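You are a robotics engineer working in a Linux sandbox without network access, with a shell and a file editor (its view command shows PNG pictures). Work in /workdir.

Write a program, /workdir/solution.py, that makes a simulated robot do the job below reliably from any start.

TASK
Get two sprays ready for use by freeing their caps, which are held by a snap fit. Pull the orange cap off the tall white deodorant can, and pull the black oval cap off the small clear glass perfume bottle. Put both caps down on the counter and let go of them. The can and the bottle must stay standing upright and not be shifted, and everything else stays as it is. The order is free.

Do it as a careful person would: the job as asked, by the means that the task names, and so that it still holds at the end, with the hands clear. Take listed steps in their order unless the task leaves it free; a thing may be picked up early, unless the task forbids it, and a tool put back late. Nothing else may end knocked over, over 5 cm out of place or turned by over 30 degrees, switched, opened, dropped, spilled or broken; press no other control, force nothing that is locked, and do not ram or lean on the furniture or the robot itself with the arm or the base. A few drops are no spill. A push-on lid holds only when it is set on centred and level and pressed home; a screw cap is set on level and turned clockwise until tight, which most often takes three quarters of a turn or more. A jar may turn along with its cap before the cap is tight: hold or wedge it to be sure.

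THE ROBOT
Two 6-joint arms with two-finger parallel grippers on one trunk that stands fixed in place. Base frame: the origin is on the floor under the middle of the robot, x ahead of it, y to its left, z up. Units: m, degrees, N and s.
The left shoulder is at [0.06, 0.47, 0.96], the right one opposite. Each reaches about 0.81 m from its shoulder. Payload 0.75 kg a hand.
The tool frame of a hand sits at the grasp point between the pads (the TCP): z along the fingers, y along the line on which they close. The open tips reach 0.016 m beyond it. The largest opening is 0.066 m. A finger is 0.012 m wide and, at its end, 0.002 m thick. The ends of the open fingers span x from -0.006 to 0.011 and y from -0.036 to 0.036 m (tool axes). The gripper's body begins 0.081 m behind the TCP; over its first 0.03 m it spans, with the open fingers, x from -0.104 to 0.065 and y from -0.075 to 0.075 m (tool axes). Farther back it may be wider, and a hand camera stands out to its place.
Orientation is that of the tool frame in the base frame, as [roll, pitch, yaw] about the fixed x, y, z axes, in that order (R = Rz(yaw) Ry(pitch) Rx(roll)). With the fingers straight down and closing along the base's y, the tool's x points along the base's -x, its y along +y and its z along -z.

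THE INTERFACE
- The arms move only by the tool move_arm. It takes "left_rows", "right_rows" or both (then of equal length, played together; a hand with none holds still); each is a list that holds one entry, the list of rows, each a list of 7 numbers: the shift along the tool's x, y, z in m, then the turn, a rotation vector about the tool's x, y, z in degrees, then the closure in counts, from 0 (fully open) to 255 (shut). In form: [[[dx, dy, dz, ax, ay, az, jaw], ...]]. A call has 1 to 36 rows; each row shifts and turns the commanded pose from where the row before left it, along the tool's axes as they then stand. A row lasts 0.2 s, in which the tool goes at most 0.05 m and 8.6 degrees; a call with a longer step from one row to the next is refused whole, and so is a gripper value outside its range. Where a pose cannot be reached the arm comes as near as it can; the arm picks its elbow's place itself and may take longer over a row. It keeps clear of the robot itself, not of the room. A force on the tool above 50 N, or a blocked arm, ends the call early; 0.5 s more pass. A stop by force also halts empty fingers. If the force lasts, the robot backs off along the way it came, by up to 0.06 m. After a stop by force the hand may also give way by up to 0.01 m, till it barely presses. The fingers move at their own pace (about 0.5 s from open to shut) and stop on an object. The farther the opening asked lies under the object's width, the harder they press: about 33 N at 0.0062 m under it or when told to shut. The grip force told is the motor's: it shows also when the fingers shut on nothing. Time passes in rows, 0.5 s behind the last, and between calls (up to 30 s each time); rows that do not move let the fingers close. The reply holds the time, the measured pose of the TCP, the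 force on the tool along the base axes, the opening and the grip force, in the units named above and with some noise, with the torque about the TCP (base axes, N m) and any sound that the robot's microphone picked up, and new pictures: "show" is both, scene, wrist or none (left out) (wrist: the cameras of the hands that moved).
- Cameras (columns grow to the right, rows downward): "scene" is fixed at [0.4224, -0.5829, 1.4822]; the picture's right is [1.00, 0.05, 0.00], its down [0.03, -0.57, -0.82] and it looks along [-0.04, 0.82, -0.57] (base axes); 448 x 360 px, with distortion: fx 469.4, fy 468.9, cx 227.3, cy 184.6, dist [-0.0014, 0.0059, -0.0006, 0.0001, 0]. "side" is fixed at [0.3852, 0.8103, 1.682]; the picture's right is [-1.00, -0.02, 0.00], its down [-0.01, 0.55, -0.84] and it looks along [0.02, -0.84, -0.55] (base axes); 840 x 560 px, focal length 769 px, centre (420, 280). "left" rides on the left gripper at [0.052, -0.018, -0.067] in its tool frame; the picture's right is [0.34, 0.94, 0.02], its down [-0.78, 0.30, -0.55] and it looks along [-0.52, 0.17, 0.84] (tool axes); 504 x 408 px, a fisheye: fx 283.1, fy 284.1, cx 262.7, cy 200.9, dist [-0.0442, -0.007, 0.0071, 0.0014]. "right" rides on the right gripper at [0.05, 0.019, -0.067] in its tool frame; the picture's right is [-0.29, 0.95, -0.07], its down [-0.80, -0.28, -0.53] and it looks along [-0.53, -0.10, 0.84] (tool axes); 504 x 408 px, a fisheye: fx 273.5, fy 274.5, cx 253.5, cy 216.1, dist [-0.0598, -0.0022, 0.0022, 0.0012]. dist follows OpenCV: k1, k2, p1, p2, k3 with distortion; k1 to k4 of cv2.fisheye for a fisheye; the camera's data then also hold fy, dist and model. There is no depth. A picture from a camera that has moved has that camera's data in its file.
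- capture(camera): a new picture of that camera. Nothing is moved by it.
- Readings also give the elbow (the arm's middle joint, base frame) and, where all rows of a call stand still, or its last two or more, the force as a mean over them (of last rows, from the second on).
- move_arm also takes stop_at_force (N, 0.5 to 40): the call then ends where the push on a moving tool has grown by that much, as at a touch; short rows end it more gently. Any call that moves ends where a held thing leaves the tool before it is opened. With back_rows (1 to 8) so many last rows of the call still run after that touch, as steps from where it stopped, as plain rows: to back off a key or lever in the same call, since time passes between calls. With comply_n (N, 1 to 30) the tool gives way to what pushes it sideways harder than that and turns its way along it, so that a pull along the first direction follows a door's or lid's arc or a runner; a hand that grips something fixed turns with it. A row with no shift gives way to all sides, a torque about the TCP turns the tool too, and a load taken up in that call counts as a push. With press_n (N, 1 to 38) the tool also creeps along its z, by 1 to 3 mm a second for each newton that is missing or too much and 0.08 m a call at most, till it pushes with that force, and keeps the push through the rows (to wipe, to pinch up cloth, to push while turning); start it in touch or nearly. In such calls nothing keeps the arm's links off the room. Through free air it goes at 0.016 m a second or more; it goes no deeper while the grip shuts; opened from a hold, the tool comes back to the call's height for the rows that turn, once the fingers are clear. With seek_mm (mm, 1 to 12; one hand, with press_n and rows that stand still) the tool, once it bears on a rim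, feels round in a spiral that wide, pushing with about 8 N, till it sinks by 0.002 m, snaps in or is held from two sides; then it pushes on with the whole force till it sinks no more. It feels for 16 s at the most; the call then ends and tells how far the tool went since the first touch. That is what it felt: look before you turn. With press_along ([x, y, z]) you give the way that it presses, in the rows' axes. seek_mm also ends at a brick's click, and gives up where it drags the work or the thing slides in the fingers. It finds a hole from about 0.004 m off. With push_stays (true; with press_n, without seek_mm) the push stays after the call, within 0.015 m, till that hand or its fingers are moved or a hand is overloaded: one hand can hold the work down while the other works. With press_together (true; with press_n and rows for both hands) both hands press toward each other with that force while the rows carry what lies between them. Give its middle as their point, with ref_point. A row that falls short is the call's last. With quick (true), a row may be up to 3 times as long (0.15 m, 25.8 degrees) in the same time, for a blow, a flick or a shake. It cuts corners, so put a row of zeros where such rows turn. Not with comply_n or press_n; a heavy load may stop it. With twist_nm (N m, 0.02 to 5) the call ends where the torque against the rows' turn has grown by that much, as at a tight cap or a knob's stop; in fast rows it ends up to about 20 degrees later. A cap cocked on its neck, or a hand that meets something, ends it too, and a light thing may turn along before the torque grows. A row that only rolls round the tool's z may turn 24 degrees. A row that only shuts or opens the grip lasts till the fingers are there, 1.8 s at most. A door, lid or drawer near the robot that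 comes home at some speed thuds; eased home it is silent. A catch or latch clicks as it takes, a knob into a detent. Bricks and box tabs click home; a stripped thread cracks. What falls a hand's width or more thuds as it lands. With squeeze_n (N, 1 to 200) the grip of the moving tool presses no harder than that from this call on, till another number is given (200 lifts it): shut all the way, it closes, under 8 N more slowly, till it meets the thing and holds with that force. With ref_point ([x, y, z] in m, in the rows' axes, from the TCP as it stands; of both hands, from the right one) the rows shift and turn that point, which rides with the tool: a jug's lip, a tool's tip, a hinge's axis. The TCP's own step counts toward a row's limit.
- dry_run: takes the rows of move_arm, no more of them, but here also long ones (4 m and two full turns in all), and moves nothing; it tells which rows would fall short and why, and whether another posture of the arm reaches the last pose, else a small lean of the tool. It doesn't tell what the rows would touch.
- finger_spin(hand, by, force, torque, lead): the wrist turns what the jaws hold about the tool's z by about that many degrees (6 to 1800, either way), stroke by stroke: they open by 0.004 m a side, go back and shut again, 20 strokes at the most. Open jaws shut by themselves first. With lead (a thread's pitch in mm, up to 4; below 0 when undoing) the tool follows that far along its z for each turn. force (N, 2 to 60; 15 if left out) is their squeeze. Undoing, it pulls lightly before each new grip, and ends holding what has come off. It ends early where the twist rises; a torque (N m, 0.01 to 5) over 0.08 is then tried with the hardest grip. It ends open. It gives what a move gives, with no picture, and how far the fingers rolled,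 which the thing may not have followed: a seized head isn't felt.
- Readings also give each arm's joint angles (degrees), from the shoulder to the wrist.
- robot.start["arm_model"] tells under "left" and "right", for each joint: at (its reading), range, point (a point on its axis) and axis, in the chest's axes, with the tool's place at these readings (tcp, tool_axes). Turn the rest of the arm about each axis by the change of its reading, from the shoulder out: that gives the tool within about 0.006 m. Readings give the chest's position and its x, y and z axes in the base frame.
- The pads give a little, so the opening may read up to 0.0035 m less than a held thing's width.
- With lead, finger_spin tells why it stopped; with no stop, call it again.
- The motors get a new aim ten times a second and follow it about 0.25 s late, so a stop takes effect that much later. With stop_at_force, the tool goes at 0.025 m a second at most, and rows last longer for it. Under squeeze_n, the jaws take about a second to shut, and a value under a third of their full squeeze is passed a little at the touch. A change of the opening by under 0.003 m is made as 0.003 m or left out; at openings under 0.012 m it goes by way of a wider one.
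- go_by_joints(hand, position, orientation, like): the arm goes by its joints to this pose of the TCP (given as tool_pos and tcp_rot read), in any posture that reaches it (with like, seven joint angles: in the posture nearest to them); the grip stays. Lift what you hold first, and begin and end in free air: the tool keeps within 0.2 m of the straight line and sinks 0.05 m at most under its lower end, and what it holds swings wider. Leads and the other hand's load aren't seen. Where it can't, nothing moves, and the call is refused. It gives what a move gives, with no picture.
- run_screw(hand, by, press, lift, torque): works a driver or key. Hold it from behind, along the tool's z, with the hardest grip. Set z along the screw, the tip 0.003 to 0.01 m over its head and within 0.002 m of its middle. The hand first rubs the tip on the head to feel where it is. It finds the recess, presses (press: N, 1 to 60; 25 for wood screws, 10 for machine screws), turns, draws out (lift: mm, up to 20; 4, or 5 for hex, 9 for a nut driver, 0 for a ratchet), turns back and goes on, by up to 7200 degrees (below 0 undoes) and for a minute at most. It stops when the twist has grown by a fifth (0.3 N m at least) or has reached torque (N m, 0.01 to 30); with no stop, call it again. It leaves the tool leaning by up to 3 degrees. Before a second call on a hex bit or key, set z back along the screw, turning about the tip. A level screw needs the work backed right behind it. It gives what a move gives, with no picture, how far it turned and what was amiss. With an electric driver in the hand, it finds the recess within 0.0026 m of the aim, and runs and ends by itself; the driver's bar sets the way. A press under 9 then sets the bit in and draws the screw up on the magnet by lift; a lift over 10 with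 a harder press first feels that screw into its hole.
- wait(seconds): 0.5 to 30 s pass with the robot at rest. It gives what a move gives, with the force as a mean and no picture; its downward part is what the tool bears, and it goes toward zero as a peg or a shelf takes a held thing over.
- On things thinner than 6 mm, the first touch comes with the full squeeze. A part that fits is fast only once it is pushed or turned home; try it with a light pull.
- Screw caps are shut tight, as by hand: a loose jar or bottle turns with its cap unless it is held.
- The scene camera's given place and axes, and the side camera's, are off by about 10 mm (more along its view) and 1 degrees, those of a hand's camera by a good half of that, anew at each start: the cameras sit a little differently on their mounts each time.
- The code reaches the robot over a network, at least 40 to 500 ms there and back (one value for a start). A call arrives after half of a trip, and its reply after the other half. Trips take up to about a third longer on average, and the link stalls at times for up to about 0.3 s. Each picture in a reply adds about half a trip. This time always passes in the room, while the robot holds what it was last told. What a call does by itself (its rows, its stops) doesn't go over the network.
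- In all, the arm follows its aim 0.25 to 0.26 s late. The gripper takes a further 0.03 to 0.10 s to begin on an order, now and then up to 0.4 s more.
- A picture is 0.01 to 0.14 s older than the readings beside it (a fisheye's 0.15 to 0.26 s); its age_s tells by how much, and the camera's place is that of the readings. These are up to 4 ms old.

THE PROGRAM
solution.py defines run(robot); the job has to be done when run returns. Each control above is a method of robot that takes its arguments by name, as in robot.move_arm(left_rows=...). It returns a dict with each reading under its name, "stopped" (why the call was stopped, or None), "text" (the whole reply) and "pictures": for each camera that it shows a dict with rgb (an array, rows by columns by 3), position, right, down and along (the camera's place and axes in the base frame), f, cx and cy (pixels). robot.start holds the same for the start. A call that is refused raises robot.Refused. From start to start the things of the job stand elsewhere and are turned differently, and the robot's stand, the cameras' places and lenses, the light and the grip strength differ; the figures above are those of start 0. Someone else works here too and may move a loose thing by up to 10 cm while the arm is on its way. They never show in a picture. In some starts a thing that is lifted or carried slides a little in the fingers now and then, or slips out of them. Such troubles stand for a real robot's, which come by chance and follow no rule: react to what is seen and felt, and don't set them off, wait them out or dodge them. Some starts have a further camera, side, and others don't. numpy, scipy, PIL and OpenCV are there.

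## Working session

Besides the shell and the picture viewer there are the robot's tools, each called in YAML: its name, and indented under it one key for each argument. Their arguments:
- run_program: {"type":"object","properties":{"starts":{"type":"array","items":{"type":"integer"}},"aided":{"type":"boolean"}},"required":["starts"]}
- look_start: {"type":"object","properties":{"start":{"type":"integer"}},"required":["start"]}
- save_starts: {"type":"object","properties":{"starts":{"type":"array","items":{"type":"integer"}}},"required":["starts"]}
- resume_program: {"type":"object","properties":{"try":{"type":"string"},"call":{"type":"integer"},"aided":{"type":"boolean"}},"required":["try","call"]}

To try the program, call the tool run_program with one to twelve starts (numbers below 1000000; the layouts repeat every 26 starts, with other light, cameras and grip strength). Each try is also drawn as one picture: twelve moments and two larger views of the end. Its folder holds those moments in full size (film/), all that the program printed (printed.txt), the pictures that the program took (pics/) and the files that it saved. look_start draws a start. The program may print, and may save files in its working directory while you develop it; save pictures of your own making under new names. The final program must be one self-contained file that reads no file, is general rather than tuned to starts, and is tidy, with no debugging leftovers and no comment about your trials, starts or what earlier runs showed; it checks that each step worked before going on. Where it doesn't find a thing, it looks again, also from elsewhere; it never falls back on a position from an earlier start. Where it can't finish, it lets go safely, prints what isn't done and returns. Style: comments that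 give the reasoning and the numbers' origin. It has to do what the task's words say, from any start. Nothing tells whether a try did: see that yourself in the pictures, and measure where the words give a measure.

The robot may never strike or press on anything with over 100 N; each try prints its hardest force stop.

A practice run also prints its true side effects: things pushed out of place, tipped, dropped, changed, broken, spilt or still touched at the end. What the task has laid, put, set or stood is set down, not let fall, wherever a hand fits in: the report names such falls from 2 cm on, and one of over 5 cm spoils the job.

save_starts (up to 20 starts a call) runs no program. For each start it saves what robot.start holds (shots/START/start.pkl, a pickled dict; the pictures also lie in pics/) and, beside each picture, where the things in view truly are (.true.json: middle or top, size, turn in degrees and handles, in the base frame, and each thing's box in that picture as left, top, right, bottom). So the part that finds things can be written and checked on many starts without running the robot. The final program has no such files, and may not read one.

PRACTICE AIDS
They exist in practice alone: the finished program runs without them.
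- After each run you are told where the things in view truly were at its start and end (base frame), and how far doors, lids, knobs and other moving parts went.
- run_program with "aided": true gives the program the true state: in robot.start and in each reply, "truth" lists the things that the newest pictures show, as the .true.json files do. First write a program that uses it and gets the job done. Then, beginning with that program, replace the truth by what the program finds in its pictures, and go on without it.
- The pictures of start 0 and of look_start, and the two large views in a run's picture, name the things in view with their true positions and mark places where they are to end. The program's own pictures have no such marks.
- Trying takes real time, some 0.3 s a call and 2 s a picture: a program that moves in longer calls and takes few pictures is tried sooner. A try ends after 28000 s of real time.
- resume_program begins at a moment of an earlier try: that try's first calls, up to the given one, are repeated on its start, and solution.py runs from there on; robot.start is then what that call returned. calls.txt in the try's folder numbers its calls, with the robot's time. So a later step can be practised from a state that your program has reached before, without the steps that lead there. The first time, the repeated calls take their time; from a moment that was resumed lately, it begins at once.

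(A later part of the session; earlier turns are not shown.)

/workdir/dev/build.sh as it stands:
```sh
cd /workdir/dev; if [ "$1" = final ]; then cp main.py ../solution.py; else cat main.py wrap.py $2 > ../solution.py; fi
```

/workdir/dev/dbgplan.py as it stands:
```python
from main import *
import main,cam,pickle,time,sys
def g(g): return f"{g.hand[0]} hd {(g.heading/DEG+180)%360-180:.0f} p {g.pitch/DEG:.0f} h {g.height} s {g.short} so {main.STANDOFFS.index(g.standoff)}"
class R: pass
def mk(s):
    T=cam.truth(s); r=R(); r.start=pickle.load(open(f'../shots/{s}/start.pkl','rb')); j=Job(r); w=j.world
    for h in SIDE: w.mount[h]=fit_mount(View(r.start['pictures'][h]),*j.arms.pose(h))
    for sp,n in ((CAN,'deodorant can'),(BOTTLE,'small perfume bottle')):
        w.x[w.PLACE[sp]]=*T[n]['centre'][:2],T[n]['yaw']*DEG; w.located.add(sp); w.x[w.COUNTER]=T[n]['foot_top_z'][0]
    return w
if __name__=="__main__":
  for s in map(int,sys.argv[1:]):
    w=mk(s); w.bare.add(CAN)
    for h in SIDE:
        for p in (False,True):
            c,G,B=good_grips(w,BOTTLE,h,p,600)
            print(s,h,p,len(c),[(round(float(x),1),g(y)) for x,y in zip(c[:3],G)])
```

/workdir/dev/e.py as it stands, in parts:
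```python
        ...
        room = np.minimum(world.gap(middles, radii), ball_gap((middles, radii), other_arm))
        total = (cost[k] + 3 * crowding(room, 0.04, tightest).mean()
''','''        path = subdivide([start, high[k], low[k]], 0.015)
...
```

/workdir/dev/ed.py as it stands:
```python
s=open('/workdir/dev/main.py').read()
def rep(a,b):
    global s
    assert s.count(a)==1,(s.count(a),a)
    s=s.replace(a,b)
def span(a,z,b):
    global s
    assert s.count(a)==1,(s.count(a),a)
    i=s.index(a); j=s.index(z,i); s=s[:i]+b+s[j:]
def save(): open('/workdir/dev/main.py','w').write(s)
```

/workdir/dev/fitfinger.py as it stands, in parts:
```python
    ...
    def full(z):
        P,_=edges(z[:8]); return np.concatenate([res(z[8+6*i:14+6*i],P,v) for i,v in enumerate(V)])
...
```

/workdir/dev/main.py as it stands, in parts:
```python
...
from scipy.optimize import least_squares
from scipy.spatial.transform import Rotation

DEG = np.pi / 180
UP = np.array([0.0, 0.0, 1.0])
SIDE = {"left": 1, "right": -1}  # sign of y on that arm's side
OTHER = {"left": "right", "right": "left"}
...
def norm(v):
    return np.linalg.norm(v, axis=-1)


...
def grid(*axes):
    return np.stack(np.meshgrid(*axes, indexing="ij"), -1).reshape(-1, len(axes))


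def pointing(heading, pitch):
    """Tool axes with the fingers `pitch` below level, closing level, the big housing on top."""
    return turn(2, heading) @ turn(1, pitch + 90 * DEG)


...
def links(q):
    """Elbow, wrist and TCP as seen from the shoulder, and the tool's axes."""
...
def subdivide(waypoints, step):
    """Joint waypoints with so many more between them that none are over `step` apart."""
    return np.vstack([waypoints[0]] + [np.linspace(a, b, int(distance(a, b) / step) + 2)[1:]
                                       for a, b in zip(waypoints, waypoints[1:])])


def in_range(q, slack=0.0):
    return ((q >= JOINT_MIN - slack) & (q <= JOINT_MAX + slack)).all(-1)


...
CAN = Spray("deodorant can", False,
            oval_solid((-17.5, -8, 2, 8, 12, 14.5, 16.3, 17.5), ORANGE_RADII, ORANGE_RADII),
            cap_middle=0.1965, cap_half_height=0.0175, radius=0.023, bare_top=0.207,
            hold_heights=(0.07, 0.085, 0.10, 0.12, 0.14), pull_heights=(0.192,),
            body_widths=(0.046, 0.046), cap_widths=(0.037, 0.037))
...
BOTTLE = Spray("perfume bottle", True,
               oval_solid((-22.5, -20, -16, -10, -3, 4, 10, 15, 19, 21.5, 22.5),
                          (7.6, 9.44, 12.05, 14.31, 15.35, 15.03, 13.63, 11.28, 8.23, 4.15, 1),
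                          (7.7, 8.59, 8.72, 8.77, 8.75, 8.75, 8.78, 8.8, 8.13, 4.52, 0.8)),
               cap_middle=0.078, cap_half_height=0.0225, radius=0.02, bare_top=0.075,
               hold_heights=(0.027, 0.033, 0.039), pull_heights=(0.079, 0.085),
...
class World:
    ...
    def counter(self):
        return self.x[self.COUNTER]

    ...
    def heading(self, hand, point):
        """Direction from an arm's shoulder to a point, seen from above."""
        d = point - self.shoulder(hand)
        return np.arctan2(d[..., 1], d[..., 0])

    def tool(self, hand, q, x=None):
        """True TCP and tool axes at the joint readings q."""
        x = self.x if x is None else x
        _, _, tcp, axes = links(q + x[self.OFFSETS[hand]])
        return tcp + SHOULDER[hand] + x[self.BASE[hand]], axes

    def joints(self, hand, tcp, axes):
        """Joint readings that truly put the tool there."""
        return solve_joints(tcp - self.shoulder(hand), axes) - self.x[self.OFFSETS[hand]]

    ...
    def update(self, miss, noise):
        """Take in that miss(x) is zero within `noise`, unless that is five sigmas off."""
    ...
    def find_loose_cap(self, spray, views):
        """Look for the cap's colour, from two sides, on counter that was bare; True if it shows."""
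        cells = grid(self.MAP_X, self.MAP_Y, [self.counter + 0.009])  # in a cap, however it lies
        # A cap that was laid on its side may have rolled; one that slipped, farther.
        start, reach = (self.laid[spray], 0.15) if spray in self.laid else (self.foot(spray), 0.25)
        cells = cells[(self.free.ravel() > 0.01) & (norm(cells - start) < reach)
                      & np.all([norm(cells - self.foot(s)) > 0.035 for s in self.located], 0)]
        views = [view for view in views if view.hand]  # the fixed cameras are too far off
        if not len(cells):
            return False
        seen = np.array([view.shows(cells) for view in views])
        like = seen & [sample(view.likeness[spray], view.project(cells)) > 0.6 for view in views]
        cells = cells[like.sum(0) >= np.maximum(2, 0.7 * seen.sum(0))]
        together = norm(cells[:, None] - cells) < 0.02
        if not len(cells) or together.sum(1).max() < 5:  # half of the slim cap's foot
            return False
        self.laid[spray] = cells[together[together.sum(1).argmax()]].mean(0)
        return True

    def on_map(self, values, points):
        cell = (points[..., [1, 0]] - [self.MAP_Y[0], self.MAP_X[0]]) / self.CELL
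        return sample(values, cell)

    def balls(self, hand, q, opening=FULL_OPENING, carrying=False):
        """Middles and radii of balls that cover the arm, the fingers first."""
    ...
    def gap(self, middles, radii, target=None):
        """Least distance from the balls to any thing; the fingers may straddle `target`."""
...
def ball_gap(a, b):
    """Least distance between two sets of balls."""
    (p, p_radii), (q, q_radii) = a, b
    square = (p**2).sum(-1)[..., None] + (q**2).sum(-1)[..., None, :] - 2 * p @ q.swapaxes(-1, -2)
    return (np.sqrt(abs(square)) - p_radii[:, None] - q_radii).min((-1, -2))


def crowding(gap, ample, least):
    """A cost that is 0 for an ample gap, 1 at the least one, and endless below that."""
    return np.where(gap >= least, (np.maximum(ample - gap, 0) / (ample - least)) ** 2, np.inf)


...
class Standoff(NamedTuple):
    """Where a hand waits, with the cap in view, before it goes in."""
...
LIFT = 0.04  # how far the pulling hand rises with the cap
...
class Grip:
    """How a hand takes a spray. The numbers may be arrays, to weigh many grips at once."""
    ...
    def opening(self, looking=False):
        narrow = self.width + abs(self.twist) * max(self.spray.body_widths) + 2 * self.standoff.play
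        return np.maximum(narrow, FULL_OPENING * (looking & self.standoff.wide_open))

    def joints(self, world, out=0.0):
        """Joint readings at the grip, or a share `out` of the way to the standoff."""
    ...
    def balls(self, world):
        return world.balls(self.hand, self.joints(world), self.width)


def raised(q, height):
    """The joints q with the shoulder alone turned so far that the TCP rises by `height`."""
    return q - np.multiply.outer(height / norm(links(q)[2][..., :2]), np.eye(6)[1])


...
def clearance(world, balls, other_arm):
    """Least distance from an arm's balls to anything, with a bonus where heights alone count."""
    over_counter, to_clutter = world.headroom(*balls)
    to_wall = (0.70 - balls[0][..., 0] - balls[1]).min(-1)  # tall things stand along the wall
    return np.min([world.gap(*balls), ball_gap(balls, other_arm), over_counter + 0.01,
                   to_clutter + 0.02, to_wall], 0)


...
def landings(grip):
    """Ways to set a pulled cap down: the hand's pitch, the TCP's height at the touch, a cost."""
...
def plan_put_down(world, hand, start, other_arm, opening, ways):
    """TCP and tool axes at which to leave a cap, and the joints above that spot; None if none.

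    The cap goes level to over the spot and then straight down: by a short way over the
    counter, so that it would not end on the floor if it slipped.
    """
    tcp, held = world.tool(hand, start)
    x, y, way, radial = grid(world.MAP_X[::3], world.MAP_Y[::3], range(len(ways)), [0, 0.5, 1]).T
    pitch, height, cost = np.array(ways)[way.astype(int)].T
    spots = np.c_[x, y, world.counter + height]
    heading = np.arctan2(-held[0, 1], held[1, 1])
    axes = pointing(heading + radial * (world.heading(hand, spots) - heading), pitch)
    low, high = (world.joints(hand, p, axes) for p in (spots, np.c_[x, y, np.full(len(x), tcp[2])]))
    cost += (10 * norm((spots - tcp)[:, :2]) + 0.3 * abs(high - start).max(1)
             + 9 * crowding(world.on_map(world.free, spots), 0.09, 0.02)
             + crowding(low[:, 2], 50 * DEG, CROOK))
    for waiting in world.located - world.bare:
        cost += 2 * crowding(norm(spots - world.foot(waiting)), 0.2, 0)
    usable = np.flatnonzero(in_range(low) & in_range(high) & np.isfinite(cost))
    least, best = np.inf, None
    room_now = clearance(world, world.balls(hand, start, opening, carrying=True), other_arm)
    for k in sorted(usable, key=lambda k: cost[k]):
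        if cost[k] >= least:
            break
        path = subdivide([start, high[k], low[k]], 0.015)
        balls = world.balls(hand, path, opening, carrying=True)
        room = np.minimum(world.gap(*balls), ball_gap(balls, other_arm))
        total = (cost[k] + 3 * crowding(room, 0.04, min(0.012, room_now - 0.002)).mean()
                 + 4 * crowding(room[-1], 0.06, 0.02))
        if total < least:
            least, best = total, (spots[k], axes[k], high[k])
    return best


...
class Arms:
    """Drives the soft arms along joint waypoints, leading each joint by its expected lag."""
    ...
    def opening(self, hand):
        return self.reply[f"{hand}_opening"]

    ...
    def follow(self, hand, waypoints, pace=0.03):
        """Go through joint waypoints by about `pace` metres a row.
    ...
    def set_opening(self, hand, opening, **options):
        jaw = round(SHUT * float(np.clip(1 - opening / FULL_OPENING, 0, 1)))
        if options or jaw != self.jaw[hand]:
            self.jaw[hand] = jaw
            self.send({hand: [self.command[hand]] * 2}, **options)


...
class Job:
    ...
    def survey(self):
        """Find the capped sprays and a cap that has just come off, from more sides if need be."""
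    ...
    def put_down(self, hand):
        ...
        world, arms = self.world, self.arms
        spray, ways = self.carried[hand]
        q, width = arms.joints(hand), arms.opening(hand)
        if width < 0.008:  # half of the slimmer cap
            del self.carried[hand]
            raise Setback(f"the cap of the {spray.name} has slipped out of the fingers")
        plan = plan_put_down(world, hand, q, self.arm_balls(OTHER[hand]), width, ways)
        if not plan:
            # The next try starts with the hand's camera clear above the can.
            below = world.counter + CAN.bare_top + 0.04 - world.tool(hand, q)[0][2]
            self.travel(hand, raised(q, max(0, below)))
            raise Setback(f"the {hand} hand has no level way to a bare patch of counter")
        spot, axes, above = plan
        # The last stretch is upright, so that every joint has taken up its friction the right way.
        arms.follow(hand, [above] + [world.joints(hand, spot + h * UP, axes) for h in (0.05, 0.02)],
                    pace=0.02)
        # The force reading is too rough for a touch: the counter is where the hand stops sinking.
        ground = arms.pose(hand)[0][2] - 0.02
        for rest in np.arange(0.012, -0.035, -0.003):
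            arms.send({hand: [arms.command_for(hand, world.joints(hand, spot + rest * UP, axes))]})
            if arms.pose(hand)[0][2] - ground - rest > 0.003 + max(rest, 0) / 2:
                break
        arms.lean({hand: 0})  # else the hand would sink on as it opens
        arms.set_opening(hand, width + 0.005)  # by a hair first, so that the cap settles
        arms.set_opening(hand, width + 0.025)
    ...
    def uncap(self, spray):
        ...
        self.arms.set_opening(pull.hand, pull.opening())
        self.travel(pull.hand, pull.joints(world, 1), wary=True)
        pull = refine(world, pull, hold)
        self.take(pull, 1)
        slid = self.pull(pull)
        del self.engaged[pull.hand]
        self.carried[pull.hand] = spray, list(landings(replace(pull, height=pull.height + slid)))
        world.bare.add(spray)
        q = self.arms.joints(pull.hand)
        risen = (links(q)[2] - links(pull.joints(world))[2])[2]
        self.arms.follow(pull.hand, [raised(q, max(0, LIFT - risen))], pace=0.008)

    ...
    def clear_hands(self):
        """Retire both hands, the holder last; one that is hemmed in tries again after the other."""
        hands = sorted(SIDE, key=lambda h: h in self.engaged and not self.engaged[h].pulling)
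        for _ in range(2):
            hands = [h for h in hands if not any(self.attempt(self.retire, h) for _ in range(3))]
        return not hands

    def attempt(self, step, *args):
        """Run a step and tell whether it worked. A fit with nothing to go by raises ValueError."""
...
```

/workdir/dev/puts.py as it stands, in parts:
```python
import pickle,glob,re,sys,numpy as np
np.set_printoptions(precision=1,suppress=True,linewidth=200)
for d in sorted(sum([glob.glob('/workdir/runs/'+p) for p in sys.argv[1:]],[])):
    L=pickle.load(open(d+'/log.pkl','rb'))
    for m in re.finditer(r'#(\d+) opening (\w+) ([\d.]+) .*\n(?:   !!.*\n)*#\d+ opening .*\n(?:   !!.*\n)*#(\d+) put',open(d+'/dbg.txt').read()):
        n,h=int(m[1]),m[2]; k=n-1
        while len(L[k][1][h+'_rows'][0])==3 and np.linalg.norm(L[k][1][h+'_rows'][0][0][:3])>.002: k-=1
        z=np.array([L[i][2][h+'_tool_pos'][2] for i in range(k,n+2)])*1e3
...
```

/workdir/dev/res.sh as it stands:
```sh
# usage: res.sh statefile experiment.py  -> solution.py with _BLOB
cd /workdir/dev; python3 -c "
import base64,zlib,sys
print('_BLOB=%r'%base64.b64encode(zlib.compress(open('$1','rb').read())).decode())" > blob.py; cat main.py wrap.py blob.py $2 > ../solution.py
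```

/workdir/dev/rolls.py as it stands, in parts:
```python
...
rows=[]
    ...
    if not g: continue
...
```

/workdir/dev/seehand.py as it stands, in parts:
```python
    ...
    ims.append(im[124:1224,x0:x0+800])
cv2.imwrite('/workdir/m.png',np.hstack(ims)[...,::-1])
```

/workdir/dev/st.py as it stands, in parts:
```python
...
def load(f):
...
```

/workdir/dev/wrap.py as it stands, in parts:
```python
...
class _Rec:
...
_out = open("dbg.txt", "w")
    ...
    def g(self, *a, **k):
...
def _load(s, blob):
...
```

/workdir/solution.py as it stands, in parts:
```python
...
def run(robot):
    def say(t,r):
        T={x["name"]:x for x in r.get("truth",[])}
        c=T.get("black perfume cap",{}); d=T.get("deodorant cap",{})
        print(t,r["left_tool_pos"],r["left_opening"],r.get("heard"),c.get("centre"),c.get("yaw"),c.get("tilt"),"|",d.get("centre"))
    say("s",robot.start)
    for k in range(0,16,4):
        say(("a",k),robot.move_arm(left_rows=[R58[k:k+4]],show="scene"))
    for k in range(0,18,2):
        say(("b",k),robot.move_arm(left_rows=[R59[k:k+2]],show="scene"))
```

resume_program:
  try: "052_start3036"
  call: 57
  aided: true

```text
start 3036: the program ran to its end; ended at 131 s after 13 calls; force stops 0; side effects: perfume small is still touched; picture: runs/053_start3036/film.png
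truly, at the start (base frame, m): deodorant can middle [0.455, -0.097, 0.959], turned 72.0 degrees; small perfume bottle middle [0.468, -0.177, 0.896], turned -85.0 degrees; deodorant cap middle [0.455, -0.097, 1.062], turned 72.0 degrees; black perfume cap middle [0.468, -0.177, 0.943], turned -85.0 degrees
truly, at the end (base frame, m): deodorant can middle [0.456, -0.096, 0.96], turned 73.0 degrees; small perfume bottle middle [0.469, -0.178, 0.896], turned -85.0 degrees; small perfume button middle [0.469, -0.178, 0.934], slid to -0.0 (shut 0.0, open 0.003); deodorant cap middle [0.456, -0.096, 1.062], turned 73.0 degrees; hairbrush middle [0.669, -0.117, 0.885], turned -103.0 degrees; yellow sponge middle [0.619, -0.362, 0.878]; nail brush middle [0.67, 0.073, 0.882], turned -106.0 degrees; black perfume cap middle [0.761, 0.102, 0.874], turned -8.0 degrees; rinsing jug middle [0.701, -0.52, 0.93], turned -151.0 degrees; left vanity cupboard door middle [0.357, -0.229, 0.496], turned to 0.0 degrees (shut 0.0, open 108.0); top vanity drawer middle [0.646, 0.198, 0.749], slid to 0.0 (shut 0.0, open 0.575); electric toothbrush middle [0.91, -0.16, 0.959], turned -96.0 degrees; hair dryer middle [0.82, 0.088, 0.894], turned -158.0 degrees
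truly, parts that move: left vanity cupboard door turns from 0 (shut) to 108 (open) degrees: 0 at the start, 0 to 0 on the way, 0 at the end; top vanity drawer slides from 0 (shut) to 575 (open) mm: 0 at the start, 0 to 0 on the way, 0 at the end; small perfume button slides from 0 (shut) to 3 (open) mm: -0 at the start, -0 to -0 on the way, -0 at the end
s [0.4642, -0.1691, 1.0009] 0.0257 None [0.469, -0.178, 0.987] -85.0 4 | [0.456, -0.096, 1.062]
('a', 0) [0.3834, -0.1988, 1.0055] 0.0257 None [0.386, -0.208, 0.99] -92.0 2 | [0.456, -0.096, 1.062]
('a', 4) [0.3721, -0.2004, 1.0314] 0.0257 None [0.375, -0.211, 1.016] -93.0 3 | [0.456, -0.096, 1.062]
('a', 8) [0.4243, -0.1759, 1.1127] 0.0257 None [0.429, -0.188, 1.1] -89.0 12 | [0.456, -0.096, 1.062]
('a', 12) [0.4591, -0.155, 1.1137] 0.0254 None [0.464, -0.167, 1.102] -86.0 13 | [0.456, -0.096, 1.062]
('b', 0) [0.4635, -0.1385, 1.1212] 0.0254 None [0.468, -0.15, 1.109] -82.0 9 | [0.456, -0.096, 1.062]
('b', 2) [0.4643, -0.1221, 1.1225] 0.0254 None [0.468, -0.133, 1.11] -79.0 5 | [0.456, -0.096, 1.062]
('b', 4) [0.4611, -0.1057, 1.1223] 0.0254 None [0.464, -0.115, 1.109] -77.0 6 | [0.456, -0.096, 1.062]
('b', 6) [0.454, -0.0899, 1.1202] 0.0254 None [0.456, -0.099, 1.107] -77.0 12 | [0.456, -0.096, 1.062]
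('b', 8) [0.4426, -0.0755, 1.118] 0.0 thud, thud [0.757, 0.081, 0.876] -11.0 87 | [0.456, -0.096, 1.062]
('b', 10) [0.4286, -0.0671, 1.1015] 0.0 None [0.761, 0.102, 0.874] -8.0 92 | [0.456, -0.096, 1.062]
('b', 12) [0.4101, -0.0546, 1.0979] 0.0 None [0.761, 0.102, 0.874] -8.0 92 | [0.456, -0.096, 1.062]
('b', 14) [0.3846, -0.042, 1.0966] 0.0 None [0.761, 0.102, 0.874] -8.0 92 | [0.456, -0.096, 1.062]
('b', 16) [0.3908, -0.0447, 1.0584] 0.0 None [0.761, 0.102, 0.874] -8.0 92 | [0.456, -0.096, 1.062]
```

```bash
cd /workdir; python3 - <<'E'
s=open('solution.py').read()
s=s.replace("    for k in range(0,18,2):","""    from scipy.spatial.transform import Rotation
    r=robot.wait(seconds=20); say("w",r)
    A=Rotation.from_euler("xyz",r["left_tcp_rot"],degrees=True).as_matrix()
    say("up",robot.move_arm(left_rows=[[(A.T@[0,0.004,0.02]).tolist()+[0,0,0,255]]],show="scene"))
    for k in range(0,18,2):""")
open('solution.py','w').write(s)
E
```

```text
(no output)
```

resume_program:
  try: "052_start3036"
  call: 57
  aided: true

```text
start 3036: the program ran to its end; ended at 153 s after 15 calls; force stops 0; side effects: perfume small is still touched; perfume small/cap is still touched; picture: runs/054_start3036/film.png
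truly, at the start (base frame, m): deodorant can middle [0.455, -0.097, 0.959], turned 72.0 degrees; small perfume bottle middle [0.468, -0.177, 0.896], turned -85.0 degrees; deodorant cap middle [0.455, -0.097, 1.062], turned 72.0 degrees; black perfume cap middle [0.468, -0.177, 0.943], turned -85.0 degrees
truly, at the end (base frame, m): deodorant can middle [0.456, -0.096, 0.96], turned 73.0 degrees; small perfume bottle middle [0.469, -0.178, 0.896], turned -85.0 degrees; black perfume cap middle [0.389, -0.047, 1.07], turned -42.0 degrees; small perfume button middle [0.469, -0.178, 0.934], slid to -0.0 (shut 0.0, open 0.003); deodorant cap middle [0.456, -0.096, 1.062], turned 73.0 degrees; hairbrush middle [0.671, -0.117, 0.885], turned -103.0 degrees; yellow sponge middle [0.619, -0.362, 0.878]; clay mask jar middle [0.716, -0.325, 0.89], turned -52.0 degrees; lid middle [0.716, -0.325, 0.913], turned -52.0 degrees; comb middle [0.765, -0.17, 0.867], turned -85.0 degrees; nail brush middle [0.67, 0.073, 0.882], turned -106.0 degrees; toothbrush button middle [0.896, -0.158, 0.975], slid to -0.0 (shut 0.0, open 0.002); toothbrush charger middle [0.91, -0.16, 0.88], turned -96.0 degrees; electric toothbrush middle [0.91, -0.16, 0.959], turned -96.0 degrees; hair dryer middle [0.82, 0.088, 0.894], turned -158.0 degrees
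truly, parts that move: small perfume button slides from 0 (shut) to 3 (open) mm: -0 at the start, -0 to -0 on the way, -0 at the end; toothbrush button slides from 0 (shut) to 2 (open) mm: -0 at the start, -0 to -0 on the way, -0 at the end
s [0.4642, -0.1691, 1.0009] 0.0257 None [0.469, -0.178, 0.987] -85.0 4 | [0.456, -0.096, 1.062]
('a', 0) [0.3834, -0.1988, 1.0055] 0.017 None [0.392, -0.213, 0.988] -48.0 6 | [0.456, -0.096, 1.062]
('a', 4) [0.3723, -0.2005, 1.0354] 0.0162 None [0.381, -0.216, 1.018] -49.0 7 | [0.456, -0.096, 1.062]
('a', 8) [0.4241, -0.176, 1.1149] 0.0162 None [0.435, -0.193, 1.102] -43.0 16 | [0.456, -0.096, 1.062]
('a', 12) [0.4585, -0.1554, 1.1167] 0.0162 None [0.471, -0.172, 1.104] -40.0 16 | [0.456, -0.096, 1.062]
w [0.4585, -0.1554, 1.1166] 0.0162 None [0.471, -0.172, 1.104] -40.0 16 | [0.456, -0.096, 1.062]
up [0.4612, -0.1554, 1.1123] 0.0162 None [0.473, -0.172, 1.1] -40.0 15 | [0.456, -0.096, 1.062]
('b', 0) [0.4631, -0.1363, 1.1412] 0.0162 None [0.474, -0.152, 1.128] -37.0 12 | [0.456, -0.096, 1.062]
('b', 2) [0.4635, -0.1196, 1.1429] 0.0162 None [0.474, -0.134, 1.129] -35.0 7 | [0.456, -0.096, 1.062]
('b', 4) [0.4604, -0.1031, 1.1436] 0.0162 None [0.47, -0.117, 1.129] -33.0 4 | [0.456, -0.096, 1.062]
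('b', 6) [0.4538, -0.0877, 1.1419] 0.0162 None [0.462, -0.1, 1.126] -33.0 8 | [0.456, -0.096, 1.062]
('b', 8) [0.4426, -0.073, 1.1391] 0.0162 None [0.449, -0.084, 1.122] -33.0 14 | [0.456, -0.096, 1.062]
('b', 10) [0.4267, -0.0596, 1.1351] 0.0162 None [0.432, -0.071, 1.117] -35.0 21 | [0.456, -0.096, 1.062]
('b', 12) [0.4067, -0.0471, 1.1318] 0.0162 None [0.41, -0.057, 1.113] -38.0 27 | [0.456, -0.096, 1.062]
('b', 14) [0.383, -0.0354, 1.1289] 0.0162 None [0.384, -0.045, 1.109] -43.0 34 | [0.456, -0.096, 1.062]
('b', 16) [0.3872, -0.0379, 1.0909] 0.0162 None [0.388, -0.047, 1.071] -42.0 33 | [0.456, -0.096, 1.062]
```

```bash
cd /workdir; python3 - <<'E'
import pickle,numpy as np
L=pickle.load(open('/workdir/runs/052_start3036/log.pkl','rb'))
r58=L[58][1]['left_rows'][0]
open('/workdir/dev/x_sq.py','w').write(f'''
import numpy as np
R58={r58!r}
SQ=5
def run(robot):
    def say(t,r):
        T={{x["name"]:x for x in r.get("truth",[])}}
        c=T.get("black perfume cap",{{}})
        print(t,r["clock"],r["left_tool_pos"],r["left_opening"],r["left_grip_force"],r.get("heard"),c.get("centre"),c.get("yaw"),c.get("tilt"))
        return r
    say("s",robot.move_arm(left_rows=[[[0]*6+[255]]*3],squeeze_n=SQ,show="scene"))
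    fwd=R58[:6]; back=[[-v for v in r[:6]]+[255] for r in fwd[2:][::-1]]
    say("f",robot.move_arm(left_rows=[fwd],show="scene"))
    for k in range(10):
        r=say(k,robot.move_arm(left_rows=[back+fwd[2:]],show="scene"))
        if r["left_opening"]<0.005: break
''')
E
cp dev/x_sq.py solution.py
```

```text
(no output)
```

resume_program:
  try: "052_start3036"
  call: 57
  aided: true

```text
start 3036: the program ran to its end; ended at 121 s after 4 calls; force stops 0; side effects: perfume small is still touched; picture: runs/055_start3036/film.png
truly, at the start (base frame, m): deodorant can middle [0.455, -0.097, 0.959], turned 72.0 degrees; small perfume bottle middle [0.468, -0.177, 0.896], turned -85.0 degrees; deodorant cap middle [0.455, -0.097, 1.062], turned 72.0 degrees; black perfume cap middle [0.468, -0.177, 0.943], turned -85.0 degrees
truly, at the end (base frame, m): deodorant can middle [0.456, -0.096, 0.96], turned 73.0 degrees; small perfume bottle middle [0.469, -0.178, 0.896], turned -85.0 degrees; small perfume button middle [0.469, -0.178, 0.934], slid to -0.0 (shut 0.0, open 0.003); black perfume cap middle [0.35, -0.096, 0.874], turned -169.0 degrees; deodorant cap middle [0.456, -0.096, 1.062], turned 73.0 degrees; hairbrush middle [0.671, -0.117, 0.885], turned -103.0 degrees; yellow sponge middle [0.619, -0.362, 0.878]; clay mask jar middle [0.716, -0.325, 0.89], turned -52.0 degrees; lid middle [0.716, -0.325, 0.913], turned -52.0 degrees; comb middle [0.765, -0.17, 0.867], turned -85.0 degrees; nail brush middle [0.67, 0.073, 0.882], turned -106.0 degrees; toothbrush button middle [0.896, -0.158, 0.975], slid to -0.0 (shut 0.0, open 0.002); toothbrush charger middle [0.91, -0.16, 0.88], turned -96.0 degrees; electric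 toothbrush middle [0.91, -0.16, 0.959], turned -96.0 degrees; hair dryer middle [0.82, 0.088, 0.894], turned -158.0 degrees
truly, parts that move: small perfume button slides from 0 (shut) to 3 (open) mm: -0 at the start, -0 to -0 on the way, -0 at the end; toothbrush button slides from 0 (shut) to 2 (open) mm: -0 at the start, -0 to -0 on the way, -0 at the end
s 112.8 [0.4641, -0.1694, 1.0019] 0.0262 5.9 None [0.469, -0.179, 0.987] -85.0 5
f 114.9 [0.3417, -0.2076, 1.0049] 0.0257 5.0 None [0.344, -0.217, 0.988] -92.0 4
0 117.4 [0.3424, -0.2101, 1.0055] 0.0257 4.7 None [0.345, -0.22, 0.989] -92.0 4
1 120.4 [0.3886, -0.2014, 1.0124] 0.0 0.2 None [0.35, -0.096, 0.874] -169.0 92
```

```bash
cd /workdir/dev; sh build.sh dev; cat st.py; cat testput.py; ls ../runs/052_start3036/*.pkl
```

```text
from main import *
import pickle,time,sys
np.set_printoptions(precision=1, suppress=True, linewidth=200)
def g(g): return f"{g.hand[0]} hd {(g.heading/DEG+180)%360-180:.0f} p {g.pitch/DEG:.0f} h {g.height} s {g.short} so {STANDOFFS.index(g.standoff)}"
def load(f):
    d=pickle.load(open('/workdir/runs/'+f,'rb')); w=World(); sp=lambda o: BOTTLE if o else CAN
    w.x,w.covariance,w.mount,w.free,w.to_clutter=d['x'],d['P'],d['mount'],d['free'].astype('f4'),d['cl'].astype('f4')
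    w.located=set(SPRAYS); w.bare=set(map(sp,d['bare'])); return w
look={h:solve_joints(np.array([.33,.27*SIDE[h],LOOKOUT_Z])-SHOULDER[h],pointing(-35*SIDE[h]*DEG,62*DEG)) for h in SIDE}
from dbgplan import *
for s in map(int,sys.argv[1:]):
    w=mk(s); T=cam.truth(s); o=[]
    cells=grid(w.MAP_X,w.MAP_Y).reshape(len(w.MAP_X),-1,2); plain=(cells[...,0]>.31)&(cells[...,0]<.58)
    w.free,w.to_clutter=(w.CELL*cv2.distanceTransform(np.uint8(m),cv2.DIST_L2,5) for m in (plain,plain|(cells[...,0]<.4)))
    for sp in SPRAYS:
        try:
            a,b=plan_grips(w,sp); b=refine(w,b,a); a=refine(w,a,b); t=time.time()
            look={h:solve_joints(np.array([.33,.27*SIDE[h],LOOKOUT_Z])-SHOULDER[h],pointing(-35*SIDE[h]*DEG,62*DEG)) for h in SIDE}
            for G,oth in ((b,w.balls(a.hand,look[a.hand])),(a,w.balls(b.hand,look[b.hand])),(b,a.balls(w))):
                plan_route(w,G.hand,look[G.hand],G.joints(w,1),oth,G.opening(True))
            w.bare.add(sp); t=time.time()
            q=raised(b.joints(w),LIFT); P=plan_put_down(w,b.hand,q,a.balls(w),b.width,list(landings(b)))
            if not P: o.append('UP'); plan_route(w,b.hand,q,raised(q,.12),a.balls(w),b.width); P=plan_put_down(w,b.hand,raised(q,.12),a.balls(w),b.width,list(landings(b)))
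            spot,axes,high=P; w.laid[sp]=spot
            o.append(f"{g(b)} -> {((spot-w.foot(sp))*1e3).round()} p {np.degrees(np.arcsin(-axes[2,2])):.0f} {time.time()-t:.0f}s")
        except Setback as e: o.append(str(e))
    print(s,' || '.join(o),flush=True)
../runs/052_start3036/log.pkl
../runs/052_start3036/state103.pkl
../runs/052_start3036/state12.pkl
../runs/052_start3036/state134.pkl
../runs/052_start3036/state42.pkl
../runs/052_start3036/state51.pkl
../runs/052_start3036/state76.pkl
../runs/052_start3036/state94.pkl
```

```bash
cd /workdir/dev; cat > t5.py <<'E'
from st import *
import types
d=pickle.load(open('/workdir/runs/052_start3036/state51.pkl','rb')); w=load('052_start3036/state51.pkl'); w.bare={BOTTLE}
L=pickle.load(open('/workdir/runs/052_start3036/log.pkl','rb'))
A=Arms(types.SimpleNamespace(start=L[57][2]))
G={h: Grip(x[0],BOTTLE,x[2],Standoff(*x[3]),*x[4:]) for h,x in d['engaged'].items()}
hand='left'; start=A.joints(hand); other=w.balls('right',A.joints('right'),.022); ways=list(landings(G['left'])); opening=.0257
print(start/DEG,[(round(a/DEG),round(b,3),round(c,2)) for a,b,c in ways])
im=np.uint8((w.free*2500).clip(0,255)); im=cv2.applyColorMap(im,cv2.COLORMAP_JET); im[w.free==0]=0
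for p in ([.455,-.097],[.468,-.177],[.649,-.225],[.764,-.236]):
    cv2.circle(im,(int((p[1]+.6)/.005),int((p[0]-.2)/.005)),2,(255,255,255),-1)
cv2.imwrite('/workdir/m.png',cv2.resize(im[::-1,::-1],None,fx=4,fy=4,interpolation=0))
tcp,held=w.tool(hand,start); heading=np.arctan2(-held[0,1],held[1,1])
x,y,way,radial=grid(w.MAP_X[::2],w.MAP_Y[::2],range(len(ways)),[-.5,0,.5,1]).T
k=np.hypot(x-tcp[0],y-tcp[1])<.16; x,y,way,radial=x[k],y[k],way[k],radial[k]
pitch,height,cost=np.array(ways)[way.astype(int)].T
spots=np.c_[x,y,w.counter+height]; axes=pointing(heading+radial*(w.heading(hand,spots)-heading),pitch)
low,high=(w.joints(hand,p,axes) for p in (spots,np.c_[x,y,np.full(len(x),tcp[2])]))
ok=in_range(low)&in_range(high); fr=w.on_map(w.free,spots)
print(ok.sum(),(ok&(fr>.02)).sum(),'room now',clearance(w,w.balls(hand,start,opening,carrying=True),other))
out=[]
for k in np.flatnonzero(ok&(fr>.015)):
    b=w.balls(hand,subdivide([start,high[k],low[k]],.015),opening,carrying=True); g1,g2=w.gap(*b),ball_gap(b,other)
    out.append((min(g1.min(),g2.min()),g1.min(),g2.min(),g1[-1],g2[-1],x[k],y[k],pitch[k]/DEG/1e3,radial[k]/1e3,fr[k]))
out=np.array(out)*1e3
print(out[np.argsort(-out[:,0])[:12]]); print(out[np.argsort(-out[:,1]-.01*out[:,-1])[:12]])
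E
python3 t5.py
```

```text
[ -67.4   65.1   34.8  109.9   42.7 -114.3] [(38, np.float64(0.036), np.float64(1.48)), (45, np.float64(0.035), np.float64(1.36)), (60, np.float64(0.031), np.float64(1.05)), (75, np.float64(0.026), np.float64(0.69)), (90, np.float64(0.021), np.float64(0.3))]
2213 1898 room now 0.0048864565951497185
[[   3.7    3.7   11.5   87.9   81.3  340.  -170.    38.     0.    16. ]
 [   3.3    3.3   11.5   78.9   77.7  340.  -180.    38.     0.5   20. ]
 [   3.2    3.2   11.5   80.3   81.3  340.  -170.    38.     0.5   16. ]
 [   2.8    2.8   11.5   74.    79.3  350.  -150.    38.     0.    25. ]
 [   2.7    2.7   11.5   69.9   83.2  350.  -140.    38.     0.    25. ]
 [   2.6    2.6   11.5   78.7   75.2  350.  -160.    38.     0.    25. ]
 [   2.5    2.5   11.5   66.6   87.8  350.  -130.    38.     0.    25. ]
 [   2.2    2.2   11.5   64.1   92.9  350.  -120.    38.     0.    21. ]
 [   1.8    1.8   11.5   62.5   97.6  350.  -110.    38.     0.    20. ]
 [   1.7    1.7   11.5   78.    71.9  350.  -170.    38.     0.    26. ]
 [   1.5    1.5   11.5   69.5   69.4  350.  -180.    38.     0.5   26. ]
 [   1.4    1.4   11.5   71.    71.9  350.  -170.    38.     0.5   26. ]]
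[[   3.7    3.7   11.5   87.9   81.3  340.  -170.    38.     0.    16. ]
 [   3.3    3.3   11.5   78.9   77.7  340.  -180.    38.     0.5   20. ]
 [   3.2    3.2   11.5   80.3   81.3  340.  -170.    38.     0.5   16. ]
 [   2.8    2.8   11.5   74.    79.3  350.  -150.    38.     0.    25. ]
 [   2.7    2.7   11.5   69.9   83.2  350.  -140.    38.     0.    25. ]
 [   2.6    2.6   11.5   78.7   75.2  350.  -160.    38.     0.    25. ]
 [   2.5    2.5   11.5   66.6   87.8  350.  -130.    38.     0.    25. ]
 [   2.2    2.2   11.5   64.1   92.9  350.  -120.    38.     0.    21. ]
 [   1.8    1.8   11.5   62.5   97.6  350.  -110.    38.     0.    20. ]
 [   1.7    1.7   11.5   78.    71.9  350.  -170.    38.     0.    26. ]
 [   1.5    1.5   11.5   69.5   69.4  350.  -180.    38.     0.5   26. ]
 [   1.4    1.4   11.5   71.    71.9  350.  -170.    38.     0.5   26. ]]
```

View /workdir/m.png

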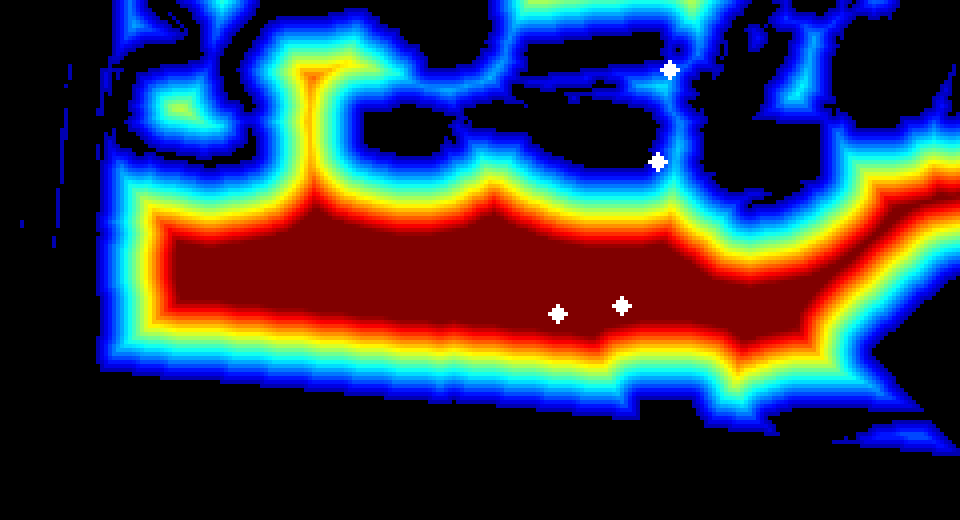

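```bash
cd /workdir/dev; python3 rolls.py '052*'; python3 puts.py '052*' | cut -c1-130; sed -i '/^im=/,$d' t5.py; cat >> t5.py <<'E'
tcp,held=w.tool(hand,start)
c={f'swing{s}':start+np.eye(6)[0]*s*DEG for s in (-1.5,-3,-5,3)}
c.update({f'back{b}':w.joints(hand,tcp-b*held[:,2],held) for b in (.03,.06,.09)})
for n,q in c.items():
    t=time.time(); r=clearance(w,w.balls(hand,subdivide([start,q],.01),opening,carrying=True),other)
    P=plan_put_down(w,hand,q,other,opening,ways)
    print(n,(w.tool(hand,q)[0]*1e3),r*1e3,P and (P[0]*1e3,np.degrees(np.arcsin(-P[1][2,2])),w.on_map(w.free,P[0][None])*1e3),round(time.time()-t))
E
python3 t5.py
```

```text
052_start3031 r w 19.8 pitch  56 lean   -3 head   108 spot 470 -195 fwd   -5 side   -5 True
052_start3034 r w 18.1 pitch  52 lean   -2 head    89 spot 545 -180 fwd   -5 side   -5 True
052_start3038 l w 20.9 pitch  40 lean   -0 head   -54 spot 365 -135 fwd   22 side   -2 True
052_start3028 l w 17.5 pitch  40 lean    1 head   -81 spot 470 -15 fwd    3 side    4 True
052_start3039 r w 19.0 pitch  60 lean    2 head    86 spot 560 -195 fwd   -6 side   -8 True
052_start3037 l w 17.7 pitch  36 lean    4 head   -51 spot 500 -60 fwd    2 side    3 True
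052_start3036 l w 26.8 pitch   0 lean   18 head  -105 spot 410 -255 fwd -111 side  337 True
052_start3029 l w 17.6 pitch  16 lean   23 head   -63 spot 590 15 fwd   62 side  -39 True
052_start3032 l w 22.0 pitch  12 lean   28 head   -51 spot 440 -135 fwd   20 side   17 True
052_start3035 l w 18.4 pitch  16 lean   30 head   -63 spot 380 -135 fwd   30 side  -21 True
052_start3033 l w 19.3 pitch   8 lean   30 head   -53 spot 485 -90 fwd   29 side   22 True
052_start3030 l w 17.5 pitch  16 lean   43 head   -82 spot 425 -75 fwd    1 side    4 True
tart3028 l 0.0218 rows 13 [20.  11.8  8.7  6.3  2.   0.2 -1.2 -1.2 -1.2] [-1.2 -1.2] [6, 5, 6, 6, 6, 5, 7, 9, -2, 0]
tart3029 l 0.0212 rows 20 [20.  11.8  7.   4.7  1.   0.3  0.2 -0. ] [-0.  1.] [6, 6, 4, 6, 4, 5, 7, -3, 0]
tart3029 r 0.0409 rows 24 [20.  11.   8.3  4.   1.2 -2.3 -2.4 -2.4 -2.3] [-2.3 -2.5] [7, 7, 6, 6, 6, 6, 8, 11, -2, -3]
tart3030 l 0.022 rows 21 [20.  12.2 10.8  7.8  4.6  4.6  6.7] [6.7 6.7] [0, 0, 1, 0, -1, 1, -5, -3]
tart3030 l 0.039 rows 20 [20.  11.6  8.3  5.   1.9  1.1  0.6  0.2] [-0.5  0. ] [5, 5, 4, 4, 5, 5, 7, 0, -2]
tart3031 r 0.0221 rows 13 [20.  10.4  7.1  3.9  1.9 -2.2 -3.5 -3.6 -3.7 -3.4] [-3.4 -3.4] [6, 6, 4, 4, 5, 5, 5, 11, 12, 0, -2]
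tart3031 r 0.0417 rows 28 [20.  10.7  7.   4.5  1.  -1.5 -5.1 -5.5 -6.2 -6.7 -4.9] [-5.5 -4.4] [4, 3, 4, 4, 4, 4, 4, 8, 11, 13, -2
tart3032 l 0.0217 rows 14 [20.  10.   9.3  4.5  3.5  2.7  2.6  2.4] [2.4 2.4] [6, 4, 6, 5, 6, 7, 8, -2, -1]
tart3032 l 0.0409 rows 21 [20.  12.6  9.2  5.9  3.   0.  -0.2 -0.3 -0.5] [-0.5 -0.5] [6, 6, 6, 6, 7, 8, 16, 17, 1, 0]
tart3033 l 0.0232 rows 26 [20.  12.   8.3  4.3  2.5 -0.7 -1.4 -1.4 -1.4] [-1.1 -1.1] [5, 6, 6, 5, 5, 5, 7, 7, -2, 0]
tart3033 l 0.04 rows 21 [20.  11.6  8.2  6.1  3.9  3.9  3.8] [3.9 4. ] [6, 7, 6, 7, 8, 10, -4, 2]
tart3034 r 0.022 rows 13 [20.  12.3  8.5  4.6  2.6 -0.8 -1.8 -2.2 -2. ] [-2. -2.] [6, 6, 6, 6, 5, 6, 7, 12, -2, -3]
tart3034 r 0.0413 rows 25 [20.  12.   8.8  5.6  1.7 -1.6 -2.3 -2.6 -2.5] [-2.8 -2.4] [4, 3, 3, 4, 2, 3, 6, 6, -1, -1]
tart3035 l 0.0217 rows 18 [20.  11.7  8.1  6.4  2.1  0.2  0.1  0.1] [-0.1 -1.2] [7, 6, 6, 6, 5, 6, 8, -2, -2]
tart3035 r 0.0388 rows 21 [20.  13.3  9.5  6.4  3.6  3.1  3.2] [3.1 3.9] [5, 4, 6, 6, 5, 6, -3, -2]
tart3036 r 0.0409 rows 22 [20.  12.3  8.7  6.3  2.5  0.1 -3.  -3.1 -3.4 -3.4] [-3.4 -3. ] [6, 7, 7, 8, 8, 6, 8, 12, 14, -4, -6]
tart3037 l 0.0218 rows 16 [20.  13.  10.4  5.8  2.8 -0.4 -3.2 -3.3 -3.3 -3.3] [-3.3 -3.3] [6, 6, 5, 5, 6, 6, 5, 6, 8, -2, 1]
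tart3037 l 0.0411 rows 19 [20.  11.1  7.2  6.6  3.3  1.6  1.5  1.5] [1.7 1.7] [4, 6, 6, 7, 5, 8, 12, -1, 0]
tart3038 l 0.0226 rows 13 [20.  12.8  9.6  7.   4.  -0.8 -0.3 -0.3 -0.3] [-0.6 -0.5] [5, 6, 6, 6, 6, 6, 5, 7, -1, -2]
tart3038 l 0.0418 rows 21 [20.  12.7  8.5  6.7  3.8 -0.1 -3.5 -3.9 -4.4 -4.3] [-4.5 -5.1] [6, 7, 6, 7, 8, 7, 5, 9, 10, -2, -4]
tart3039 r 0.0228 rows 13 [20.  12.   8.2  5.6  2.7  0.8  0.5  0.3] [0.3 0.3] [6, 5, 5, 6, 6, 6, 7, -3, -3]
tart3039 l 0.0426 rows 25 [20.  12.3  9.   4.8  2.7 -0.4 -4.3 -4.5 -4.9 -4.8] [-4.8 -4.8] [4, 2, 3, 3, 3, 2, 3, 6, 8, 0, -1]
[ -67.4   65.1   34.8  109.9   42.7 -114.3] [(38, np.float64(0.036), np.float64(1.48)), (45, np.float64(0.035), np.float64(1.36)), (60, np.float64(0.031), np.float64(1.05)), (75, np.float64(0.026), np.float64(0.69)), (90, np.float64(0.021), np.float64(0.3))]
swing-1.5 [ 446.7 -183.4  995.3] [4.9 9.5 9.1] (array([ 365. , -165. ,  900.5]), np.float64(38.0), array([40.], dtype=float32)) 4
swing-3 [ 429.4 -193.3  995.3] [ 4.9  9.5  9.1 10.3 13.1] (array([ 380. , -150. ,  900.5]), np.float64(38.0), array([55.], dtype=float32)) 3
swing-5 [ 406.  -205.8  995.3] [ 4.9  9.5  9.  10.  12.5 16.2 18.7 16.2] (array([ 380. , -150. ,  900.5]), np.float64(38.0), array([55.], dtype=float32)) 2
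swing3 [ 496.8 -151.   995.3] [  4.9  -4.  -12.8 -15.  -15. ] (array([470. ,  60. , 900.5]), np.float64(38.0), array([126.], dtype=float32)) 2
back0.03 [ 437.6 -158.4  993. ] [ 4.9  5.4  5.4  5.6  5.9  6.5  7.3  8.5 10. ] None 6
back0.06 [ 411.5 -143.8  990.7] [ 4.9  5.7  6.1  6.7  7.7  9.  10.8 12.9 15.5 17.2 18.2 18.6 19.5] None 6
back0.09 [ 385.4 -129.2  988.4] [ 4.9  6.   6.8  7.9  9.3 11.2 13.4 16.1 18.9 20.7 21.2 22.1 23.5 25.2 27.4 30.1 33.2] (array([ 350. , -135. ,  900.5]), np.float64(38.0), array([25.], dtype=float32)) 5
```

```bash
cd /workdir/dev; python3 - <<'E'
from ed import *
rep('''    """TCP and tool axes at which to leave a cap, and the joints above that spot; None if none.
''','''    """TCP and tool axes at which to leave a cap, and waypoints to above that spot; None if none.
''')
rep('''    tcp, held = world.tool(hand, start)
    x, y, way, radial''','''    def leeway(q):
        return clearance(world, world.balls(hand, q, opening, carrying=True), other_arm)

    if leeway(start) < 0.012:  # a hand that is hemmed in first swings aside, to have room to turn
        swings = [np.linspace(start, start + s * DEG * np.eye(6)[0], 5) for s in (0, 3, -3)]
        start = max(swings, key=lambda way: (leeway(way).min(), leeway(way).mean()))[-1]
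    tcp, held = world.tool(hand, start)
    x, y, way, radial''')
rep('''    room_now = clearance(world, world.balls(hand, start, opening, carrying=True), other_arm)
''','''    tightest = min(0.012, leeway(start) - 0.002)
''')
rep("crowding(room, 0.04, min(0.012, room_now - 0.002)).mean()","crowding(room, 0.04, tightest).mean()")
rep("(spots[k], axes[k], high[k])","(spots[k], axes[k], [start, high[k]])")
rep('''            # The next try starts with the hand's camera clear above the can.
            below = world.counter + CAN.bare_top + 0.04 -''','''            # The next try starts with the cap and the hand's camera clear above the can.
            below = world.counter + CAN.bare_top + 0.06 -''')
rep('''        spot, axes, above = plan
''','''        spot, axes, way = plan
''')
rep('''        arms.follow(hand, [above] + [world.joints(hand, spot + h * UP, axes) for h in (0.05, 0.02)],
                    pace=0.02)
''','''        way += [world.joints(hand, spot + height * UP, axes) for height in (0.05, 0.02)]
        arms.follow(hand, way, pace=0.02)
''')
rep('''        q = self.arms.joints(pull.hand)
        risen =''','''        if spray.oval and self.arms.opening(pull.hand) > min(spray.cap_widths) + 0.002:
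            # Held hard by its rounded edges, a cap that slipped would shoot off the counter.
            self.arms.set_opening(pull.hand, 0, squeeze_n=8)
        q = self.arms.joints(pull.hand)
        risen =''')
rep('''        cells = cells[(self.free.ravel() > 0.01) & (norm(cells - start) < reach)
''','''        # The fringe of a brush or a comb can pass for a cap, and the map is 2 cm off at worst.
        cells = cells[(self.free.ravel() > 0.025) & (norm(cells - start) < reach)
''')
save()
E
cat > x_d.py <<'E'
def _x(self):
    _load(self, _BLOB); w, a = self.world, self.arms
    pull = [g for g in self.engaged.values() if g.pulling][0]; spray = pull.spray; world = w
    a.heard = self.heard[spray]; a.adrift = set()
    self.held_at[OTHER[pull.hand]] = a.joints(OTHER[pull.hand])
    slid = self.pull(pull)
    del self.engaged[pull.hand]
    self.carried[pull.hand] = spray, list(landings(replace(pull, height=pull.height + slid)))
    world.bare.add(spray)
    self.arms.set_opening(pull.hand, 0, squeeze_n=8)
    q = self.arms.joints(pull.hand)
    risen = (links(q)[2] - links(pull.joints(world))[2])[2]
    self.attempt(self.arms.follow, pull.hand, [raised(q, max(0, LIFT - risen))], 0.008)
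    self.clear_hands(); self.survey()
    _out.flush(); print("\n".join(l[:130] for l in open("dbg.txt").read().split("\n") if "  cap " not in l and "  pull" not in l)[-2400:])
Job.run = _x
E
sh res.sh /workdir/runs/052_start3036/state51.pkl x_d.py
```

```text
(no output)
```

resume_program:
  try: "052_start3036"
  call: 51

```text
start 3036: the program ran to its end; ended at 179 s after 34 calls; force stops 0; side effects: none; picture: runs/056_start3036/film.png
truly, at the start (base frame, m): deodorant can middle [0.455, -0.097, 0.959], turned 72.0 degrees; small perfume bottle middle [0.468, -0.177, 0.896], turned -85.0 degrees; deodorant cap middle [0.455, -0.097, 1.062], turned 72.0 degrees; black perfume cap middle [0.468, -0.177, 0.943], turned -85.0 degrees
truly, at the end (base frame, m): deodorant can middle [0.456, -0.096, 0.96], turned 73.0 degrees; small perfume bottle middle [0.469, -0.178, 0.896], turned -85.0 degrees; deodorant cap middle [0.456, -0.096, 1.062], turned 73.0 degrees; small perfume button middle [0.469, -0.178, 0.934], slid to -0.0 (shut 0.0, open 0.003); black perfume cap middle [0.396, -0.152, 0.874], turned -28.0 degrees; yellow sponge middle [0.619, -0.362, 0.878]; nail brush middle [0.67, 0.073, 0.882], turned -106.0 degrees; hairbrush middle [0.671, -0.117, 0.885], turned -103.0 degrees; lid middle [0.716, -0.325, 0.913], turned -52.0 degrees; clay mask jar middle [0.716, -0.325, 0.89], turned -52.0 degrees
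truly, parts that move: left vanity cupboard door turns from 0 (shut) to 108 (open) degrees: 0 at the start, 0 to 0 on the way, 0 at the end; top vanity drawer slides from 0 (shut) to 575 (open) mm: 0 at the start, 0 to 0 on the way, 0 at the end; small perfume button slides from 0 (shut) to 3 (open) mm: -0 at the start, -0 to -0 on the way, -0 at the end
   !! 5 heard: pop
PULLED perf left r 0.76 pitch 0 ff 21 pop grip 21.5 open 0.0257 0.0257 holder drift [-0.2 -1.   0. ]
#17 opening left 0.0309 0.0311
#18 opening left 0.0509 0.051
#19 put [ 380. -150.  902.] [922.  915.1 911.5 906.9 904.6 903.2 902.8 902.7 903.8 902.8] []
#22 settle right 0.26 [-0.2 -1.1 -0. ] [-0.4 -0.3  0.1] q [  17.5   29.4   95.7   62.5   60.7 -118.2] [-0.7, 0.5, -2.5]
#23 opening right 0.037 0.0367
loose perfume bottle 2 True [ 409.2 -147.1  873.9]
loose perfume bottle 2 True [ 409.2 -147.1  873.9]
loose perfume bottle 4 True [ 399.7 -155.   873.9]
#34 survey [('perfume bottle', array([ 472.9, -177.1,  864.9]), 94), ('deodorant can', array([460.5, -96.8, 864.9]), 0)] mount [1.
```

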